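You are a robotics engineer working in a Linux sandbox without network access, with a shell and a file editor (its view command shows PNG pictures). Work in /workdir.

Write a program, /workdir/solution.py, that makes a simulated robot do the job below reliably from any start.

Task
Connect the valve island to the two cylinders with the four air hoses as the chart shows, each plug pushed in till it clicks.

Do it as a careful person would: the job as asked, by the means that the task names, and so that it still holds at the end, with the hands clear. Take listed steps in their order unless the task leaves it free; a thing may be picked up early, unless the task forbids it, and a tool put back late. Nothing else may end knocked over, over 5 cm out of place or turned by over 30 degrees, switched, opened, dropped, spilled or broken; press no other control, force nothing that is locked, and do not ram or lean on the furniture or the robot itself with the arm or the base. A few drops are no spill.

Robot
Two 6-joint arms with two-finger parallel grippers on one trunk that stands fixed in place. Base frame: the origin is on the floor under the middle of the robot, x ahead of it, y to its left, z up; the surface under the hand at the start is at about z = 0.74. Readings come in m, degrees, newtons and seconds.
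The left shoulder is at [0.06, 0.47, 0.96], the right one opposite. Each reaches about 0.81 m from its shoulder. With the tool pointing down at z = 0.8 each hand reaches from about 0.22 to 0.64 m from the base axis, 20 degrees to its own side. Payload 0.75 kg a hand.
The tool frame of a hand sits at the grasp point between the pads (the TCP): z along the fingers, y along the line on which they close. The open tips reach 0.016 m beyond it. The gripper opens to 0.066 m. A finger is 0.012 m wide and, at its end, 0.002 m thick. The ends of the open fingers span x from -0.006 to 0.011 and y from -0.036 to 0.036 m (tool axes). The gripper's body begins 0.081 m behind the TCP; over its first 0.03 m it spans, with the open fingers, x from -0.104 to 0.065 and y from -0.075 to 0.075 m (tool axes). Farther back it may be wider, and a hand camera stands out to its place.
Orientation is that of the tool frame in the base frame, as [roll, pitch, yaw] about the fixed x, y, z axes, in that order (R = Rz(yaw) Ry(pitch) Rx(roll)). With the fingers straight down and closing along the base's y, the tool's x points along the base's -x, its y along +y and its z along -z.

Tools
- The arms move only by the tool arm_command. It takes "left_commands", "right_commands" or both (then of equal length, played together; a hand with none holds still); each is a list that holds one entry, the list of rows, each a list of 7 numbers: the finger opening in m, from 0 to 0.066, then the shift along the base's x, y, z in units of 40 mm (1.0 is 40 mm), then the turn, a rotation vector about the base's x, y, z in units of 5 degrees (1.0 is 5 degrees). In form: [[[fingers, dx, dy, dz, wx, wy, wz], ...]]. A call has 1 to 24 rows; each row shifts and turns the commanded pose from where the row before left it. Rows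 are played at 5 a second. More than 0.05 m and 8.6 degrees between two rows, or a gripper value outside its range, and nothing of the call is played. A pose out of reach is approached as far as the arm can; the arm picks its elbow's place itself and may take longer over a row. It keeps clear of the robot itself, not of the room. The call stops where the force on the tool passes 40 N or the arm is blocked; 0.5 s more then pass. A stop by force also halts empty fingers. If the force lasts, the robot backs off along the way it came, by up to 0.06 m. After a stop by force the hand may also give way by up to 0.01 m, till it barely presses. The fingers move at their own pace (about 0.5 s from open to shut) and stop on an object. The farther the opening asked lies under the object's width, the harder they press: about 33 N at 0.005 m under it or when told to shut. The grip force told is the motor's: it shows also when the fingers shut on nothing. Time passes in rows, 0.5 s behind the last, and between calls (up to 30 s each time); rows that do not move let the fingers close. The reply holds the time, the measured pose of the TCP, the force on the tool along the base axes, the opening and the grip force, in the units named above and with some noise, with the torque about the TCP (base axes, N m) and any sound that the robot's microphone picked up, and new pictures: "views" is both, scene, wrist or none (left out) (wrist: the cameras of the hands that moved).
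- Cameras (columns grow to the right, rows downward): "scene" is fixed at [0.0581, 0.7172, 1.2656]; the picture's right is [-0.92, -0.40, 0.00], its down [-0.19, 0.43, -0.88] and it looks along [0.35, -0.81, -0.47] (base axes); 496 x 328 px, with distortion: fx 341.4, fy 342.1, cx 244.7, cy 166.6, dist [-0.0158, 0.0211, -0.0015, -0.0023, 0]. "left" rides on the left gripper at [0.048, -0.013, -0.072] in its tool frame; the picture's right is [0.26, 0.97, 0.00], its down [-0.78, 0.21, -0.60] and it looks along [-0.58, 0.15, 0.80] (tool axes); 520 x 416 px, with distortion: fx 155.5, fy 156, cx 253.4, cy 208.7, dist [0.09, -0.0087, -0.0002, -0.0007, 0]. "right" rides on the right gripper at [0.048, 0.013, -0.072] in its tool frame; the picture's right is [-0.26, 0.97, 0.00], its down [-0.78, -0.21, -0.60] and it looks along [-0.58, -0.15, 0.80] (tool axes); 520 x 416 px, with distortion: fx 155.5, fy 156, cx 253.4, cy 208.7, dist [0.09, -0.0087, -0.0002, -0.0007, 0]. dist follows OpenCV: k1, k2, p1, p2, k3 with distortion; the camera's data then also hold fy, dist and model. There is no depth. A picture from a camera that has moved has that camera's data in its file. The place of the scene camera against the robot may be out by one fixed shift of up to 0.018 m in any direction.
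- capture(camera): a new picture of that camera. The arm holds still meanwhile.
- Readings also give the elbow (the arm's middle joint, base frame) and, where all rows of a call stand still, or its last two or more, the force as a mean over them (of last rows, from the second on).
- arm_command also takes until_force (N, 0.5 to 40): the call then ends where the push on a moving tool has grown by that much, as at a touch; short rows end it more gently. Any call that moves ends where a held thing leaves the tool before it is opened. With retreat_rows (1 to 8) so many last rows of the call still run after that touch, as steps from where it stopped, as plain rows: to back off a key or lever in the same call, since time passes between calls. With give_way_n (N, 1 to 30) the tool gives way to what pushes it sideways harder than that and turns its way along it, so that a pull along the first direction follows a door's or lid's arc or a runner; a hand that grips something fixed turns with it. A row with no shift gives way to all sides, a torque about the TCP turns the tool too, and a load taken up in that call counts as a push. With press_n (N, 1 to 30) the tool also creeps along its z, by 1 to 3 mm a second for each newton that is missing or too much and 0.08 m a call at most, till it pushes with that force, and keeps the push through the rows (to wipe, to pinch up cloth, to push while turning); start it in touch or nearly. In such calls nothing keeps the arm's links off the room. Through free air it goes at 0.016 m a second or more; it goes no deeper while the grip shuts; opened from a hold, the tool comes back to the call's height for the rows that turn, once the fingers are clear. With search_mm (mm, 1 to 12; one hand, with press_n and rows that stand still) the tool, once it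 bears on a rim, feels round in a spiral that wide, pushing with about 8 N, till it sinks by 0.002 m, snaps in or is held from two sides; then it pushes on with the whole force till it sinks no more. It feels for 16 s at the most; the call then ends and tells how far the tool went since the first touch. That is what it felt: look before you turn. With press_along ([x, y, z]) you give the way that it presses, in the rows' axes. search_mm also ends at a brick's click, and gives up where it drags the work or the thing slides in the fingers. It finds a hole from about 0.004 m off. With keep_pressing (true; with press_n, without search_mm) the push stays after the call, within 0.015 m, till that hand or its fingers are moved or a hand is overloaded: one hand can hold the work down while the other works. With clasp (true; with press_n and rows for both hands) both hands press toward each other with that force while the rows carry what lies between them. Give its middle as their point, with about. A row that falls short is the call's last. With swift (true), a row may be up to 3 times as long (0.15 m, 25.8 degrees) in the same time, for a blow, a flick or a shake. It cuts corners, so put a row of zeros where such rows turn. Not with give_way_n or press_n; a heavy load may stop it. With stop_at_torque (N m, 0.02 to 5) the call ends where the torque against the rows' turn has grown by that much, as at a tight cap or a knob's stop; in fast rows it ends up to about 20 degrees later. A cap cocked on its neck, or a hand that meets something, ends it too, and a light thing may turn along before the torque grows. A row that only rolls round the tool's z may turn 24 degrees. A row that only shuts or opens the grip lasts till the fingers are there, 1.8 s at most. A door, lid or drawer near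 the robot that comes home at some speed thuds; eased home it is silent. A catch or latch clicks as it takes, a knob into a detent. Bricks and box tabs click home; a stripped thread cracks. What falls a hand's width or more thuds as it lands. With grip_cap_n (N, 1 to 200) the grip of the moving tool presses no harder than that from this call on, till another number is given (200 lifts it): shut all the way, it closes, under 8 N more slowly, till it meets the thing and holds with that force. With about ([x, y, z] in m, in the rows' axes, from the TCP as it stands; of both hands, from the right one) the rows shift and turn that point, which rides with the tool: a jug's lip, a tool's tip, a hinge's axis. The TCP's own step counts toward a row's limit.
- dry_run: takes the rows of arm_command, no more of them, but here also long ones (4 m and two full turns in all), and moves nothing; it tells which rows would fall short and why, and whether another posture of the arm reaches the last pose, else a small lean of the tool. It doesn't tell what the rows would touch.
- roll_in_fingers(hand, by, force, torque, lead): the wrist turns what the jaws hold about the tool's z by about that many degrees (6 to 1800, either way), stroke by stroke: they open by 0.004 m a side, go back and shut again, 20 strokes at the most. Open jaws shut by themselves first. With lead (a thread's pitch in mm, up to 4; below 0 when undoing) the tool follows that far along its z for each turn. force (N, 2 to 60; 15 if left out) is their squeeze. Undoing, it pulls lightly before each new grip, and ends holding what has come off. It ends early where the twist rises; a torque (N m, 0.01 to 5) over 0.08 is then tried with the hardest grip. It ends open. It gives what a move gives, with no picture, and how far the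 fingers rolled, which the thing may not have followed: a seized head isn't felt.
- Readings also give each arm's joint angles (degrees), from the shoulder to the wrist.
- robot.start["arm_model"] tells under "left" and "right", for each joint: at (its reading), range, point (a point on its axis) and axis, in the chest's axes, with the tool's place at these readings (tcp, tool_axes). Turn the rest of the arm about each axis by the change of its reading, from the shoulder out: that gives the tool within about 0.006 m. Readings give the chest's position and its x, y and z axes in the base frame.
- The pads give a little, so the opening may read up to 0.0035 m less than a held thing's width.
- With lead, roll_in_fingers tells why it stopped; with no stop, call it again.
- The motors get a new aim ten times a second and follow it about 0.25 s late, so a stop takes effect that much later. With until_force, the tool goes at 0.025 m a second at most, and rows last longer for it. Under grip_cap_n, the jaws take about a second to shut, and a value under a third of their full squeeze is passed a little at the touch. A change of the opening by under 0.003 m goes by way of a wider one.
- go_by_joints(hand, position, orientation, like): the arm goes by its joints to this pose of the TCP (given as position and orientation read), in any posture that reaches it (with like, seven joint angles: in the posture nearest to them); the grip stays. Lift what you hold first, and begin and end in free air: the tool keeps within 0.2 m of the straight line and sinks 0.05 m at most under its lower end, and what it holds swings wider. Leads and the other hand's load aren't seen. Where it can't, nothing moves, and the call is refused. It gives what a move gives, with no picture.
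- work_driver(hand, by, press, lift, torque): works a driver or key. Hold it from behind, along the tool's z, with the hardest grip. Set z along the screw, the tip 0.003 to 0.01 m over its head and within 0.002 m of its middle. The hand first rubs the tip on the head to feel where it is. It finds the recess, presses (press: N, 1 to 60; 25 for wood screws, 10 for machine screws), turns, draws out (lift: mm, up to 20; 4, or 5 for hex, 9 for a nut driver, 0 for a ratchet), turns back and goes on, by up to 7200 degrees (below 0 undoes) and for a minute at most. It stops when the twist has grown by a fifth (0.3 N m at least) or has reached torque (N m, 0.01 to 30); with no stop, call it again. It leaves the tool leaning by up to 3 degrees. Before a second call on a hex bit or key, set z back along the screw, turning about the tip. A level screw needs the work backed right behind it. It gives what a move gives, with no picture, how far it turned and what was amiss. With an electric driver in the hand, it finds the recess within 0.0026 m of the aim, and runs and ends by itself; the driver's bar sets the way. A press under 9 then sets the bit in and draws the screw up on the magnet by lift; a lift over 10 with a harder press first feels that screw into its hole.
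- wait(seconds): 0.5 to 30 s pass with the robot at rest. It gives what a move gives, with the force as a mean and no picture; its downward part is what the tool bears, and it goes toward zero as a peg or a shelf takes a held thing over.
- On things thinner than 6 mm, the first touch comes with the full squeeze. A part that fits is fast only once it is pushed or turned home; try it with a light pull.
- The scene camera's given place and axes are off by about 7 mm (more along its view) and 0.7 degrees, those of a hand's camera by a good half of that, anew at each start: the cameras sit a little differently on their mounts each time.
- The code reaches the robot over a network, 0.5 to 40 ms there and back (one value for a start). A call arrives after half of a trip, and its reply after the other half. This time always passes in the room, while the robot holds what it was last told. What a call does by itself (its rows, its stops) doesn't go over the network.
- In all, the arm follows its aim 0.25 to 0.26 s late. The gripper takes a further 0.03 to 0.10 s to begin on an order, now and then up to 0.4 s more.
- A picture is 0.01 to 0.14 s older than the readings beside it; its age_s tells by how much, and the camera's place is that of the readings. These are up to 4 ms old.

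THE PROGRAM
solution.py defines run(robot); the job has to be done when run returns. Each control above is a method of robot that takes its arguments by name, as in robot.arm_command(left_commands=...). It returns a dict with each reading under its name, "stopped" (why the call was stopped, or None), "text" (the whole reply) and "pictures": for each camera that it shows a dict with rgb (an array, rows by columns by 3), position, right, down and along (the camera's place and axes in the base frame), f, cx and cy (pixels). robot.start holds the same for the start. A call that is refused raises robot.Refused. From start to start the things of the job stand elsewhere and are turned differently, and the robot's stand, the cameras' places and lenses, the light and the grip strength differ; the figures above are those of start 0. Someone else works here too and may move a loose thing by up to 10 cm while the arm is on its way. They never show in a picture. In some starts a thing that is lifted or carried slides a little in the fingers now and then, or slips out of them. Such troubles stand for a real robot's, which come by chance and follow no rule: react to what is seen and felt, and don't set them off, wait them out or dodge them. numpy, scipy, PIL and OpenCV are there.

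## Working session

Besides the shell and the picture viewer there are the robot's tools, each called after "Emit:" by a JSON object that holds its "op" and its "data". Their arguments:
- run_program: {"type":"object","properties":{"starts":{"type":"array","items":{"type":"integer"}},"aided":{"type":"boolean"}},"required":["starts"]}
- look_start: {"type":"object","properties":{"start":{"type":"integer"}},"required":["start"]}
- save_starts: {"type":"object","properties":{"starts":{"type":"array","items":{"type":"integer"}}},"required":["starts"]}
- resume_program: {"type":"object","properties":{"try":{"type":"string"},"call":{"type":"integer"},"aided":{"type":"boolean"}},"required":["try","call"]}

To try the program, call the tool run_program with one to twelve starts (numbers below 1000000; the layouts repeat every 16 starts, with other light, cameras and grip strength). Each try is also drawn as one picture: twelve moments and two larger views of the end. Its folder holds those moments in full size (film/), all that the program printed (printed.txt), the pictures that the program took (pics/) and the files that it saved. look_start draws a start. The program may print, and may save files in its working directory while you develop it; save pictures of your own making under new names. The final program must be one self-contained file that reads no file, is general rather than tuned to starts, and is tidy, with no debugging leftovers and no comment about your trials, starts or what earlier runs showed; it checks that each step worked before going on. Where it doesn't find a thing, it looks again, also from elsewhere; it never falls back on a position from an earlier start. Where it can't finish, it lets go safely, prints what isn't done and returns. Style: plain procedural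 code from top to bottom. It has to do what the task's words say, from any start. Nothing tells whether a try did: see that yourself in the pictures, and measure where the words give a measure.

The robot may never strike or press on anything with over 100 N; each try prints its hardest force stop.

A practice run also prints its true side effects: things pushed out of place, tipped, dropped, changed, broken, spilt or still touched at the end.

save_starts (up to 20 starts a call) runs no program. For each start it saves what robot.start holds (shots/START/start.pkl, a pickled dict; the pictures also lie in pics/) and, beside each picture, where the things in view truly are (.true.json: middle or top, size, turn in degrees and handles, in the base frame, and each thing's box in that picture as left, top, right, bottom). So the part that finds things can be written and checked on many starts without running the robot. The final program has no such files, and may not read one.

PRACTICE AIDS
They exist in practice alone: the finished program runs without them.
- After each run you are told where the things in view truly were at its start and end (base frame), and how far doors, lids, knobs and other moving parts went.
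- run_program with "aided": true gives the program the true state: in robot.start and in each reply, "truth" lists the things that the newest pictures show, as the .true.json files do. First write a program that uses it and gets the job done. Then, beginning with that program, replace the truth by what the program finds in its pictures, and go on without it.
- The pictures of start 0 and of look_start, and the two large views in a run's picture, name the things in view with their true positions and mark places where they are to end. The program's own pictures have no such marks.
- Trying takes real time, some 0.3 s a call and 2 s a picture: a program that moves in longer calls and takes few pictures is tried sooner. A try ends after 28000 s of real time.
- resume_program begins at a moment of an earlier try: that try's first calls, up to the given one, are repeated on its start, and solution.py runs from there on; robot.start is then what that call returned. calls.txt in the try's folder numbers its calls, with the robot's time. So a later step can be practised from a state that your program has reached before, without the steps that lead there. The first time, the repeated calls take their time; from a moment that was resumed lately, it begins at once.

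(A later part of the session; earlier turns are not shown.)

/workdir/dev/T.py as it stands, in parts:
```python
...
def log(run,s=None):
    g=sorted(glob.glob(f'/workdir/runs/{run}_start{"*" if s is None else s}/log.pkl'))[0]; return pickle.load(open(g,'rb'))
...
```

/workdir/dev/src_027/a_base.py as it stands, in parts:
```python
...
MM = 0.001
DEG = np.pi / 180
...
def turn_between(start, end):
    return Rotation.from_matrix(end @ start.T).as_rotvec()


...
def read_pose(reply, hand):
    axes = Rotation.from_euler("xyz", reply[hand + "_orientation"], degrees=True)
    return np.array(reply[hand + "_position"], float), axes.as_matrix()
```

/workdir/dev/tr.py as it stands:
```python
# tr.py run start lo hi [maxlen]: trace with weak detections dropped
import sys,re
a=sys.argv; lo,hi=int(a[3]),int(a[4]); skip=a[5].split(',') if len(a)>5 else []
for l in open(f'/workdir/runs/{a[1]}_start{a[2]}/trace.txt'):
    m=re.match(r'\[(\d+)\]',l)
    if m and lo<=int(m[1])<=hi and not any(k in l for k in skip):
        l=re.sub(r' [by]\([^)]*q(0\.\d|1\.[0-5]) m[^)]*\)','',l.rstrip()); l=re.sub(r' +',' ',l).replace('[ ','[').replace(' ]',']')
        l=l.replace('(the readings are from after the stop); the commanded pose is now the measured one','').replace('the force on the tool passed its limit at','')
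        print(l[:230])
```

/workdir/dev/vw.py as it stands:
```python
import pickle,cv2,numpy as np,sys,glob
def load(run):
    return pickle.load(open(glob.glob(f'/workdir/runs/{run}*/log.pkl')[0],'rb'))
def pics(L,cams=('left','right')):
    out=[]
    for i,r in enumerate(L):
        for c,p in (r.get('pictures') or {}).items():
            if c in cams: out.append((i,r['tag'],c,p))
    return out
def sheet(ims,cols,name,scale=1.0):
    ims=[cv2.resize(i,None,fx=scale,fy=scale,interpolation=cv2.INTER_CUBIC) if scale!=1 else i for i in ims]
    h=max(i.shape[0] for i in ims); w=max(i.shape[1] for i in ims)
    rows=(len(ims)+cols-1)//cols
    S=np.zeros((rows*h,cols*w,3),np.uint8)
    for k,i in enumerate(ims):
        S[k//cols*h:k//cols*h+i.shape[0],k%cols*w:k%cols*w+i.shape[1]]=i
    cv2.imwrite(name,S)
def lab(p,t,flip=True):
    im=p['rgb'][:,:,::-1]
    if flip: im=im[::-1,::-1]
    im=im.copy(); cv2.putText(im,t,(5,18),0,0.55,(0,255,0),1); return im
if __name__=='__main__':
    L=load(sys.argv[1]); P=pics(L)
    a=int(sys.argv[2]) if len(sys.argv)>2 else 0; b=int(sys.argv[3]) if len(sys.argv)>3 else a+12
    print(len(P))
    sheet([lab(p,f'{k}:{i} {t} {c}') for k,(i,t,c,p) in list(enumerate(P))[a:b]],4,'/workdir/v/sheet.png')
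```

View /workdir/v/a.png

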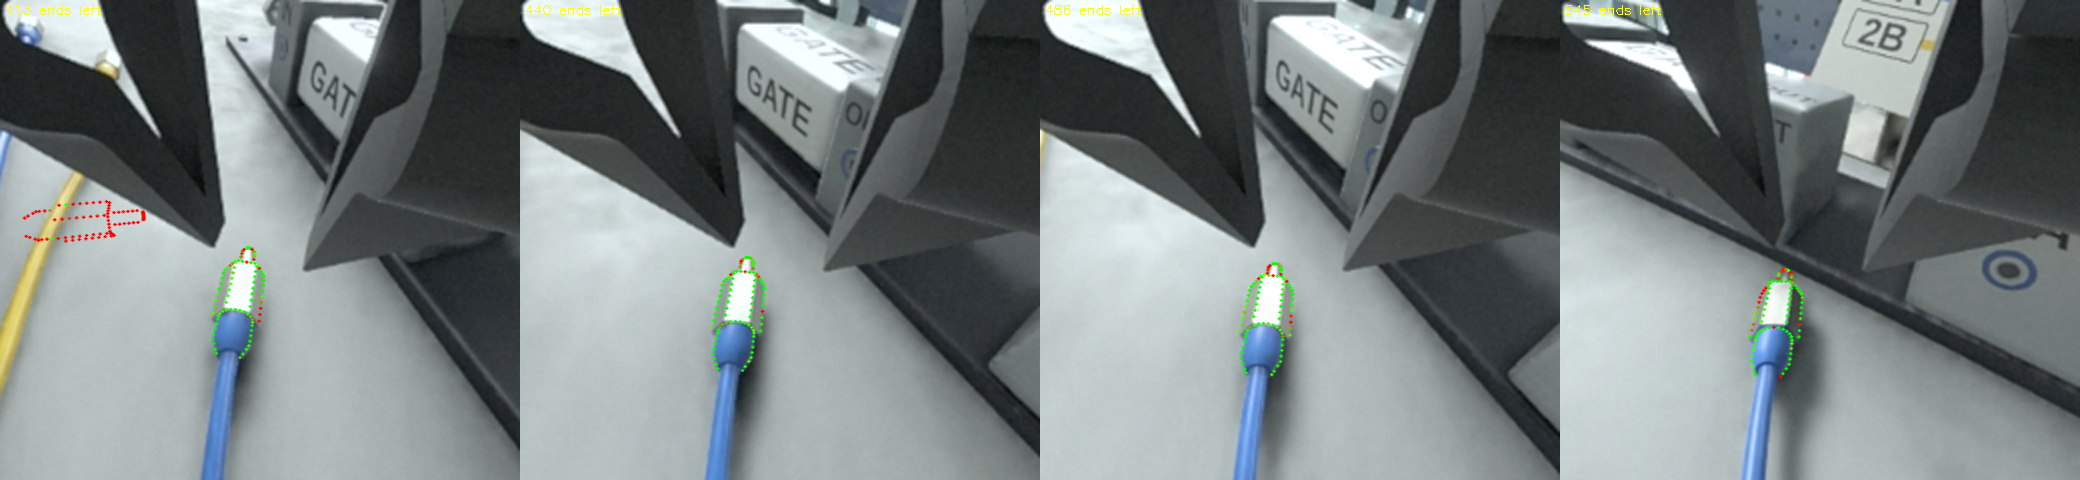

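```bash
cd /workdir; python dev/tr.py 028 46 298 330 "sees,creep,lower" | cut -c1-200;  python dev/tr.py 028 46 353 380 "sees,creep,lower" | cut -c1-200; cd dev; python - <<'E'
from T import *
L=log('028',46); np.set_printoptions(precision=1)
for i in list(range(298,334))+list(range(366,392))+[412,413]:
    r=L[i]; p=read_pose(r,'left'); a=r['aims']['left']
    if i in (298,299,300,303) or i>312: print(i,'sag',r['sag']['left']/DEG,'aim-pos',(a[0]-p[0])/MM,turn_between(p[1],a[1])/DEG,'F',np.array(r['left_contact_force']).round(),r['stopped'] and r['stopped'][:150])
E
```

```text
[300] left held [-4. 0.2 13.4] tilt 16.8 yaw -0.0 roll -1 boot 0.84 metal 0.68 tip 1.59 w 16.7 reach 20.9
[300] try 1A 0 -0.3 error [0. 0. 0.] roll -15
[301] rig [5.9 -1.1 0.8] [0.4 3.5 -0.1] edge 0.732 ring 0.936 all 91
[304] rig [4. -1.6 -0.1] [0.1 2.7 0.1] edge 0.874 ring 0.55 all 94
[304] seen [-4.9 -2.4 5.5] TRUE [450. -103.4 12.3] yaw -1 pitch 3
[309] push 5 [10.7 6.6 -1.3] F[-1 -2 2] 0.0167 False
[310] push 8 [10.8 3.6 -0.4] F[-14 8 2] 0.0167 False
[311] push 12 [11.2 3.1 -0.4] F[-21 12 1] 0.0167 False
[312] push 15 [12.6 2.7 -0.7] F[-21 11 -1] 0.0167 False
[313] push 18 [19.3 4. 1.1] F[-23 12 0] 0.0147 False
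[321] boot [10. 0.5 -0.1] 0
[322] FAILED the plug slipped out of the fingers
[355] rig [2.8 -1.7 0.9] [0. 3. -0.3] edge 0.898 ring 0.489 all 97
[355] seen [-5.6 -1.7 3.2] TRUE [450.7 -108.9 10.3] yaw -17 pitch 8
[360] push 5 [8.8 -0.6 5.5] F[-4 -2 2] 0.0165 False
[361] push 8 [10.6 -0.9 3.1] F[-17 12 2] 0.0145 False
[362] push 12 [11.6 -2.6 1.7] F[-23 11 -1] 0.0145 False
[363] push 15 [12.6 -3. 1.9] F[-18 4 0] 0.0147 False
[364] push 18 [13. -3.3 1.9] F[-22 12 0] 0.0145 False
[372] boot [9.3 -0.2 -0.6] 0
[373] FAILED the plug slipped out of the fingers
298 sag [-0.6  0.5 -0.2  1.6 -0.9 -0.4] aim-pos [0.9 0.4 1.7] [-1.8  0.2  0.6] F [ 5. -6. -5.] None
299 sag [-0.6 -0.2  0.7  1.5 -1.5 -0.6] aim-pos [-0.1 -0.5  2.3] [-2.   0.3  0.5] F [ 6. -5. -5.] None
300 sag [-0.7 -0.3  0.8  1.5 -1.5 -0.7] aim-pos [-3.4 -0.6 -6.3] [ 0.2  0.6 -0.6] F [-5.  6.  0.] None
303 sag [ 0.4 -0.3 -0.  -0.5  0.2  1. ] aim-pos [-0.3 -4.6  9.5] [-0.8 -0.3  0.3] F [-2.  3. -3.] None
313 sag [ 0.2 -0.3  0.2  0.2 -0.1  0.3] aim-pos [47.8 32.5  4.6] [-0.3 -1.8  4.8] F [-23.  12.   0.] None
314 sag [ 0.2 -0.3  0.2  0.2 -0.1  0.3] aim-pos [-1.5 -1.5  2.3] [-0.   0.   0.1] F [ 6. -8. -0.] None
315 sag [ 0.2 -0.3  0.2  0.2 -0.1  0.3] aim-pos [-1.  -1.6  2.3] [-0.2 -0.   0.5] F [ 2. -3. -1.] None
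316 sag [ 0.2 -0.3  0.2  0.2 -0.1  0.3] aim-pos [-2.3 -4.2  8.4] [-0.5 -0.2  0.3] F [  8. -11.  -4.] None
317 sag [ 0.4  0.  -0.6 -0.1  0.6  0.8] aim-pos [ 0.4 -0.1 -5.5] [0.6 0.5 0.5] F [-7. 10.  2.] None
318 sag [ 0.1  0.3 -0.9 -0.1  0.9  0.5] aim-pos [-0.7 -0.3 -6. ] [0.5 0.6 0.5] F [-7. 10.  0.] None
319 sag [ 0.1  0.3 -0.9 -0.1  0.9  0.5] aim-pos [ 0.1  0.3 -6.2] [0.5 0.6 0.5] F [-7. 10.  2.] None
320 sag [ 0.1  0.3 -0.9 -0.1  0.9  0.5] aim-pos [-0.5 -0.  -6.5] [0.5 0.6 0.5] F [-6.  8.  2.] None
321 sag [ 0.1  0.3 -0.9 -0.1  0.9  0.5] aim-pos [-1.5 -0.4 -6.1] [0.5 0.3 0.5] F [-7.  9.  2.] None
322 sag [ 0.1  0.3 -0.9 -0.1  0.9  0.5] aim-pos [18.2  9.5  1.2] [-0.1 -0.5  2.2] F [-13.  11.  -0.] None
323 sag [ 0.1  0.3 -0.9 -0.1  0.9  0.5] aim-pos [ 1.2 -1.6  1.5] [-0.1  0.   0.2] F [-2.  3. -2.] None
324 sag [ 0.1  0.3 -0.9 -0.1  0.9  0.5] aim-pos [ 1.7 -1.4  1.5] [-0.2 -0.1  0.7] F [-2.  1. -1.] None
325 sag [ 0.1  0.3 -0.9 -0.1  0.9  0.5] aim-pos [-0.4 -0.3  9. ] [-0.6 -0.2  0.6] F [  9. -10.  -4.] None
326 sag [ 0.1  0.3 -0.9 -0.1  0.9  0.5] aim-pos [-0.3  3.4  6.2] [-0.4  0.1  0.6] F [  7. -10.  -3.] None
327 sag [ 0.1  0.3 -0.9 -0.1  0.9  0.5] aim-pos [-5.3  2.  -8. ] [ 0.9 -0.3  0.2] F [ 6. -5. -1.] None
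328 sag [ 0.1  0.3 -0.9 -0.1  0.9  0.5] aim-pos [-5.1  1.9 -8. ] [ 0.9 -0.3  0.2] F [ 5. -4. -1.] None
329 sag [ 0.1  0.3 -0.9 -0.1  0.9  0.5] aim-pos [-4.9  1.7 -8. ] [ 0.9 -0.3  0.2] F [ 5. -5. -1.] None
330 sag [ 0.1  0.3 -0.9 -0.1  0.9  0.5] aim-pos [-4.3  1.3 -8. ] [ 0.9 -0.4  0.2] F [ 4. -4. -1.] None
331 sag [ 0.1  0.3 -0.9 -0.1  0.9  0.5] aim-pos [-4.2  1.2 -8.1] [ 0.9 -0.4  0.2] F [ 4. -4. -1.] None
332 sag [ 0.1  0.3 -0.9 -0.1  0.9  0.5] aim-pos [ -4.5   0.8 -14.5] [1.6 0.3 0.1] F [-0.  1.  2.] None
333 sag [ 0.9  0.3  1.4 -0.9 -1.5  1.3] aim-pos [ -4.3   0.7 -14.2] [1.6 0.3 0.1] F [-1.  1.  2.] None
366 sag [-0.   0.  -0.9  0.7  0.5 -0.2] aim-pos [ 1.3 -2.   3. ] [-0.4  0.1  0.6] F [-0. -1. -0.] None
367 sag [-0.   0.  -0.9  0.7  0.5 -0.2] aim-pos [ 0.5 -1.9 10.9] [-0.6  0.1  0.3] F [  8. -11.  -5.] None
368 sag [-0.  -0.1 -0.7  0.6  0.8 -0.1] aim-pos [ 1.7 -4.1 -0.5] [0.1 0.6 0.2] F [-5.  7.  1.] None
369 sag [ 0.   0.3 -2.   0.7  1.5 -0.3] aim-pos [ 0.7 -1.8 -5.2] [0.6 1.  0.3] F [-7. 10.  2.] None
370 sag [ 0.   0.3 -2.   0.7  1.5 -0.3] aim-pos [ 0.4 -2.  -5.7] [0.5 0.7 0.3] F [-7. 10.  1.] None
371 sag [ 0.   0.3 -2.   0.7  1.5 -0.3] aim-pos [ 0.  -1.6 -5.9] [0.4 0.5 0.3] F [-7. 10.  2.] None
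372 sag [ 0.   0.3 -2.   0.7  1.5 -0.3] aim-pos [-0.4 -1.8 -4.7] [0.3 0.5 0.3] F [-6.  9.  1.] None
373 sag [ 0.   0.3 -2.   0.7  1.5 -0.3] aim-pos [22.7 11.5  5. ] [-0.6 -1.   2.5] F [-15.  11.   0.] None
374 sag [ 0.   0.3 -2.   0.7  1.5 -0.3] aim-pos [ 2.  -1.5  1.7] [-0.2 -0.   0.5] F [-9. 10. -0.] None
375 sag [ 0.   0.3 -2.   0.7  1.5 -0.3] aim-pos [ 2.1 -1.2  1.6] [-0.3  0.2  0.7] F [-0.  0. -0.] None
376 sag [ 0.   0.3 -2.   0.7  1.5 -0.3] aim-pos [-2.2 -1.9  9.3] [-0.4 -0.2  0.1] F [  9. -12.  -3.] None
377 sag [ 0.   0.3 -2.   0.7  1.5 -0.3] aim-pos [0.8 2.  6.5] [-0.2 -0.1  0.6] F [  7. -11.  -2.] None
378 sag [ 0.   0.3 -2.   0.7  1.5 -0.3] aim-pos [-3.1  1.7 -4.7] [0.9 0.1 0.1] F [ 6. -6. -1.] None
379 sag [ 0.   0.3 -2.   0.7  1.5 -0.3] aim-pos [-2.9  1.5 -4.6] [0.9 0.1 0.1] F [ 8. -5. -0.] None
380 sag [ 0.   0.3 -2.   0.7  1.5 -0.3] aim-pos [-2.7  1.3 -4.6] [0.9 0.1 0.1] F [ 6. -4. -1.] None
381 sag [ 0.   0.3 -2.   0.7  1.5 -0.3] aim-pos [-2.5  1.3 -4.7] [ 0.9 -0.   0.1] F [ 5. -5. -2.] None
382 sag [ 0.   0.3 -2.   0.7  1.5 -0.3] aim-pos [-2.3  1.1 -4.8] [ 0.9 -0.   0.1] F [ 6. -4. -1.] None
383 sag [ 0.   0.3 -2.   0.7  1.5 -0.3] aim-pos [-2.   0.9 -4.8] [ 0.9 -0.   0.1] F [ 5. -3. -1.] None
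384 sag [ 0.   0.3 -2.   0.7  1.5 -0.3] aim-pos [-1.9  0.7 -4.7] [ 0.9 -0.   0.1] F [ 4. -2. -1.] None
385 sag [ 0.   0.3 -2.   0.7  1.5 -0.3] aim-pos [-0.4  0.6 -8.4] [ 1.5  0.2 -0. ] F [-8.  5. -2.] None
386 sag [ 0.5  0.2  0.5 -1.  -0.2  0.6] aim-pos [ 2.4 -2.1 -7.2] [0.1 0.3 0.7] F [-6.  9.  2.] None
387 sag [-0.1  0.7 -1.1  0.   0.3  0.6] aim-pos [-2.  -0.9 -6.7] [-0.3  1.3  0.5] F [-2.  2.  2.] None
388 sag [-0.1  1.  -1.6  1.3  0.6  0.5] aim-pos [ 1.8 -2.4  9.6] [-1.7  0.1  0.7] F [ 12. -17.  -1.] None
389 sag [-0.4 -0.2 -0.6  1.  -0.1  0.2] aim-pos [ -1.7   2.1 -10.4] [-0.1  1.6  1. ] F [ 1. -3.  4.] None
390 sag [-0.4  0.4 -0.6  1.4  0.1  0.2] aim-pos [-0.9 -0.1 -7. ] [-0.8  1.1  0.5] F [-9. 13.  1.] None
391 sag [-0.3 -0.1  0.3  1.3 -0.6  0. ] aim-pos [-1.2  0.2 -8.9] [-0.7  1.   0.6] F [-2.  3.  3.] None
412 sag [-3.   6.  -6.   5.7  6.   6. ] aim-pos [ -2.3  12.7 -33.6] [10.7  5.9 14.6] F [  8. -11.  -2.] None
413 sag [-0.8  6.  -6.   0.1  6.   6. ] aim-pos [ -1.8  14.  -48.1] [11.5  4.8 16.1] F [ 1. -2.  2.] None
```

```bash
cd /workdir; wc -l src/*.py dev/dbg.py; cat src/a_base.py; cat src/e_arm.py
```

```text
   63 src/a_base.py
  155 src/b_pic.py
  173 src/c_see.py
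  144 src/d_plug.py
  190 src/e_arm.py
  582 src/f_job.py
   46 dev/dbg.py
 1353 total
"""Connects a valve island to two cylinders with four push-in air hoses.

Each hand works from its own camera: it finds the rig and the plugs, picks a plug off
the table, measures how the plug sits in the fingers, lines it up with its port and
pushes it in till it snaps.  Lengths are in metres, angles in radians unless named.
"""
import cv2
import numpy as np
from scipy.ndimage import map_coordinates
from scipy.spatial.transform import Rotation

MM = 0.001
DEG = np.pi / 180
X, Y, Z = np.eye(3)
HANDS = ("left", "right")
SIDE = {"left": 1, "right": -1}
TABLE = 0.74

# The rig's own frame: x into the port faces, y to the left, z up from the table.
PORT_Y = {"GATE IN": 0.330, "GATE OUT": 0.180, "1A": 0.066, "1B": 0.026,
          "2A": -0.026, "2B": -0.066, "PUSHER OUT": -0.180, "PUSHER IN": -0.330}
PORT_Z = 0.048

# The chart, as colour, valve port and cylinder port.  The inner valve ports come first,
# since the fingers need room beside them.
CHART = [("yellow", "1B", "PUSHER IN"), ("blue", "2A", "GATE OUT"),
         ("yellow", "2B", "GATE IN"), ("blue", "1A", "PUSHER OUT")]
HOSE_LENGTH = 0.58      # between the middles of its plugs


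def check(condition, trouble):
    """Ends the present attempt when a step has not worked."""
    if not condition:
        raise RuntimeError(trouble)


# ---------------------------------------------------------------- geometry

def turn(vector):
    return Rotation.from_rotvec(vector).as_matrix()


def turn_between(start, end):
    return Rotation.from_matrix(end @ start.T).as_rotvec()


def unit(v):
    return v / np.maximum(np.linalg.norm(v, axis=-1, keepdims=True), 1e-12)


def wrap(angle):
    return (angle + np.pi) % (2 * np.pi) - np.pi


def attitude(yaw=0.0, tilt=0.0, roll=0.0):
    """Tool axes: fingers down, tipped forward by tilt, rolled about the forward line."""
    return turn(yaw * Z) @ turn(roll * X) @ turn(-tilt * Y) @ np.diag([-1.0, 1.0, -1.0])


def read_pose(reply, hand):
    axes = Rotation.from_euler("xyz", reply[hand + "_orientation"], degrees=True)
    return np.array(reply[hand + "_position"], float), axes.as_matrix()



# ---------------------------------------------------------------- moving the arms
# Goals are true poses of the tool in the rig's frame.  Each arm keeps what its camera last
# told about the error of its readings: a shift of the place and a lean of the axes.

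JOINTS = [0, 1, 3, 4, 5, 6]
DEAD_BAND = np.array([0.06, 0.7, 0.28, 0.06, 0.06, 0.05]) * DEG     # friction, to either side
STIFFNESS = np.array([64, 156, 315, 37, 100, 8.0])                  # N m per radian
MOST_LAG = 0.065        # an aim farther from the tool counts as a blocked arm
WIDE = 0.066


def new_cell(robot):
    cell = {"robot": robot, "reply": robot.start, "heading": np.eye(3), "filled": [], "setbacks": 0,
            "snapped": False}
    for hand in HANDS:
        cell[hand] = {"cell": cell, "hand": hand, "side": SIDE[hand], "model": robot.start["arm_model"][hand],
                      "aim": read_pose(robot.start, hand), "grip": WIDE, "sag": np.zeros(6),
                      "shift": -np.array([0.5, 0, TABLE]), "lean": np.eye(3), "eye": None, "plug": None,
                      "thinnest": 0.0}
    return cell


def forward(arm, joints):
    """The tool's pose in the base frame and its Jacobian."""
    model, reply = arm["model"], arm["cell"]["reply"]
    axes, place = np.array(reply["chest axes"]).T, np.array(reply["chest position"])
    lines = []
    for angle, k in zip(joints, JOINTS):
        axis, point = unit(np.array(model["axis"][k])), np.array(model["point"][k])
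        lines.append((axes @ axis, axes @ point + place))
        step = turn(axis * (angle - model["at"][k] * DEG))
        place, axes = place + axes @ (point - step @ point), axes @ step
    place = place + axes @ model["tcp"]
    axes = Rotation.from_matrix(axes @ np.array(model["tool_axes"]).T).as_matrix()
    directions, points = np.array(lines).transpose(1, 0, 2)
    return (place, axes), np.c_[np.cross(directions, place - points), directions].T


def inverse(arm, pose, joints):
    """Joint angles for a pose in the base frame, reached from the given ones."""
    for _ in range(40):
        (place, axes), jacobian = forward(arm, joints)
        error = np.r_[pose[0] - place, turn_between(axes, pose[1])]
        if np.abs(error).max() < 1e-6:
            break
        step = np.linalg.solve(jacobian.T @ jacobian + 1e-5 * np.eye(6), jacobian.T @ error)
        joints = joints + step * min(1, 0.25 / np.abs(step).max())
        joints[2] = max(joints[2], 5 * DEG)
    return joints


def joints_now(arm):
    reply = arm["cell"]["reply"]
    return inverse(arm, read_pose(reply, arm["hand"]), np.array(reply[arm["hand"] + "_joint angles"])[JOINTS] * DEG)


def joints_for(arm, pose):
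    reading = arm["cell"]["heading"].T @ (pose[0] - arm["shift"]), arm["lean"].T @ pose[1]
    return inverse(arm, reading, joints_now(arm))


def pose_now(arm):
    place, axes = read_pose(arm["cell"]["reply"], arm["hand"])
    return arm["cell"]["heading"] @ place + arm["shift"], arm["lean"] @ axes


def set_pose_now(arm, pose):
    place, axes = read_pose(arm["cell"]["reply"], arm["hand"])
    arm["shift"], arm["lean"] = pose[0] - arm["cell"]["heading"] @ place, pose[1] @ axes.T


def grip_width(arm):
    return arm["cell"]["reply"][arm["hand"] + "_grip_width"]


def holding(arm):
    return arm["grip"] == 0 and arm["thinnest"] < grip_width(arm) < 0.0185


def resting_aim(arm):
    """The aim at which the arm stays where it is without pushing."""
    return forward(arm, joints_now(arm) + arm["sag"])[0]


def way_to(arm, aim):
    """The shift and the turn from the arm's aim to a new one, in the units of a row."""
    way = np.r_[aim[0] - arm["aim"][0], turn_between(arm["aim"][1], aim[1])]
    return way / np.repeat([0.04, 5 * DEG], 3)


def in_reach(arm, pose):
    row = [0.03] + way_to(arm, forward(arm, joints_for(arm, pose) + arm["sag"])[0]).tolist()
    reply = arm["cell"]["robot"].dry_run(**{arm["hand"] + "_commands": [[row]]})
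    return arm["hand"] + " hand would fall short" not in reply


def play(legs, step=0.03, still=1, look=False, free=True):
    """Takes each arm's aim in a straight line to a new one, with the fingers at arm["grip"]."""
    cell = legs[0][0]["cell"]
    ways = [way_to(arm, aim) for arm, aim in legs]
    count = max(int(max(np.linalg.norm(w[:3]) * 0.04 / step, np.linalg.norm(w[3:]) / 1.4)) + 1 for w in ways)
    rows = {}
    for (arm, aim), way in zip(legs, ways):
        rows[arm["hand"] + "_commands"] = ([[arm["grip"]] + (way / count).tolist()] * count
                                           + [[arm["grip"]] + [0.0] * 6] * still)
        arm["aim"] = aim
    for first in range(0, count + still, 24):
        views = {"views": "wrist"} if look and first + 24 >= count + still else {}
        cell["reply"] = cell["robot"].arm_command(
            **{name: [part[first:first + 24]] for name, part in rows.items()}, **views)
        record(cell)  #DBG
        cell["snapped"] |= "snap" in cell["reply"]["text"]
        if cell["reply"]["stopped"]:
            say("stopped:", cell["reply"]["stopped"])  #DBG
            for arm, _ in legs:
                arm["aim"] = resting_aim(arm) if free else read_pose(cell["reply"], arm["hand"])
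            return False
    return True


def learn_sag(arm, before):
    """Takes the joints' sag from how far they lag behind their aim after a free move from before."""
    now = joints_now(arm)
    went, lag = now - before, inverse(arm, arm["aim"], now) - now
    rate = np.interp(np.abs(went), [0.11 * DEG, 0.12 * DEG, 1.5 * DEG], [0, 0.5, 1])
    sag = arm["sag"] + rate * (lag - np.sign(went) * DEAD_BAND - arm["sag"])
    arm["sag"] = np.clip(np.clip(sag, lag - 1.2 * DEAD_BAND, lag + 1.2 * DEAD_BAND), -6 * DEG, 6 * DEG)


def check_hold(arm):
    check(arm["grip"] > 0 or holding(arm) or arm["cell"]["snapped"], "the plug slipped out of the fingers")


def move(legs, step=0.03, look=False, push=None):
    """Moves arms to poses, allowing for sag and friction.

    Push is a force along the rig's x; without one the way has to be free.
    """
    aims, starts = [], [joints_now(arm) for arm, _ in legs]
    for (arm, pose), now in zip(legs, starts):
        goal = joints_for(arm, pose)
        aim = goal + arm["sag"] + np.sign(goal - now) * DEAD_BAND
        if push:
            jacobian = forward(arm, goal)[1][:3]
            bend = arm["cell"]["heading"][0] @ jacobian / STIFFNESS
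            aim += bend * min(push, MOST_LAG / np.linalg.norm(jacobian @ bend))
        aims.append((arm, forward(arm, aim)[0]))
    done = play(aims, step, look=look, free=push is None)
    for (arm, _), before in zip(legs, starts):
        check_hold(arm)
        if push is None:
            check(done, "the arm was stopped on its way")
            learn_sag(arm, before)


def creep(arm, shift, way, look=False):
    """A short shift with no turn in it, since turns jolt the tool; across the way it is damped."""
    shift = arm["cell"]["heading"].T @ (0.7 * shift + 0.3 * (shift @ way) * way)
    done = play([(arm, (arm["aim"][0] + shift, arm["aim"][1]))], 0.004, look=look)
    check_hold(arm)
    return done


def ease(arm):
    """Takes any push off the tool."""
    play([(arm, resting_aim(arm))], 0.006, free=False)


def set_grip(arm, opening):
    arm["grip"] = opening
    for _ in range(2):
        if play([(arm, arm["aim"])], still=4, free=False):
            break


def picture(arm):
    """The arm's picture: the one that came with the last move, else a new one."""
    cell, hand = arm["cell"], arm["hand"]
    if hand not in (cell["reply"].get("pictures") or {}):
        cell["reply"] = dict(cell["reply"], pictures=cell["robot"].capture(camera=hand)["pictures"])
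        record(cell, True)  #DBG
    return make_view(cell["reply"], hand)


def look(arm):
    view = dict(picture(arm), eye=arm["eye"])
    hide_fingers(view)
    return view
```

```bash
cd /workdir; python dev/tr.py 028 46 385 414 zzz | cut -c1-260
```

```text
[385] left sees b(-64 73 7.6 y44 q2.3 m0.3) b(-140 16 7.7 y81 q1.6 m0.0) y(-123 373 7.8 y80 q2.3 m0.5)
[385] drawn 0.437 b(-64 73 7.6 y44 q2.3 m0.3) [array([30., 30.])]
[386] rig [-4. 5.2 -8.1] [0.1 -1.3 1.1] edge 0.873 ring 0.743 all 137
[387] left sees b(-46 98 7.9 y36 q1.9 m0.3)
[388] left sees b(-49 104 11.1 y37 q2.6 m0.7) y(-4 30 10.1 y84 q1.6 m0.4)
[388] left take blue [-50. 104.5 11.1] 37.1 lean 3.72 room [8.7 30.] berth -0.06 0.15
[389] left sees b(-50 104 14.2 y38 q2.6 m0.7)
[391] lower [0.3 -0.1 13.3] F[-2 3 3]
[392] lower [0.8 -1.1 11.2] F[2 -3 4]
[393] lower [0. -0.5 7.3] F[2 -2 3]
[394] lower [-0.9 0.8 4.] F[-2 4 3]
[395] lower [-1.8 2.2 -0.9] F[-6 6 2]
[396] lower [-0.5 0.7 -2.7] F[-10 14 6]
[397] lower [0.2 0. -2.8] F[-11 16 9]
[398] lower [1.1 -1. -2.9] F[-9 10 12]
[399] down [0.7 -0.6 -2.8] F[3 -4 3] seen z 14.2 dip 12
[400] grasped [24.7 0. 3.1] off [0.6 -0.6 -2.8] 0.0048
[404] lower [-9.3 8.9 4.3] F[9 -13 2]
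[405] lower [-9.3 8.9 4.4] F[-4 4 3]
[406] lower [-7. 7.9 5.6] F[3 -7 1]
[411] left sees b(-86 162 10.6 y62 q2.5 m0.6)
[412] left sees b(-84 161 10.7 y62 q2.5 m0.6)
[412] left take blue [-84.3 161.4 10.7] 62.1 lean 0 room [30. 30.] berth -0.08 0.161
[413] left sees b(-81 164 12.1 y62 q2.5 m0.7)
```

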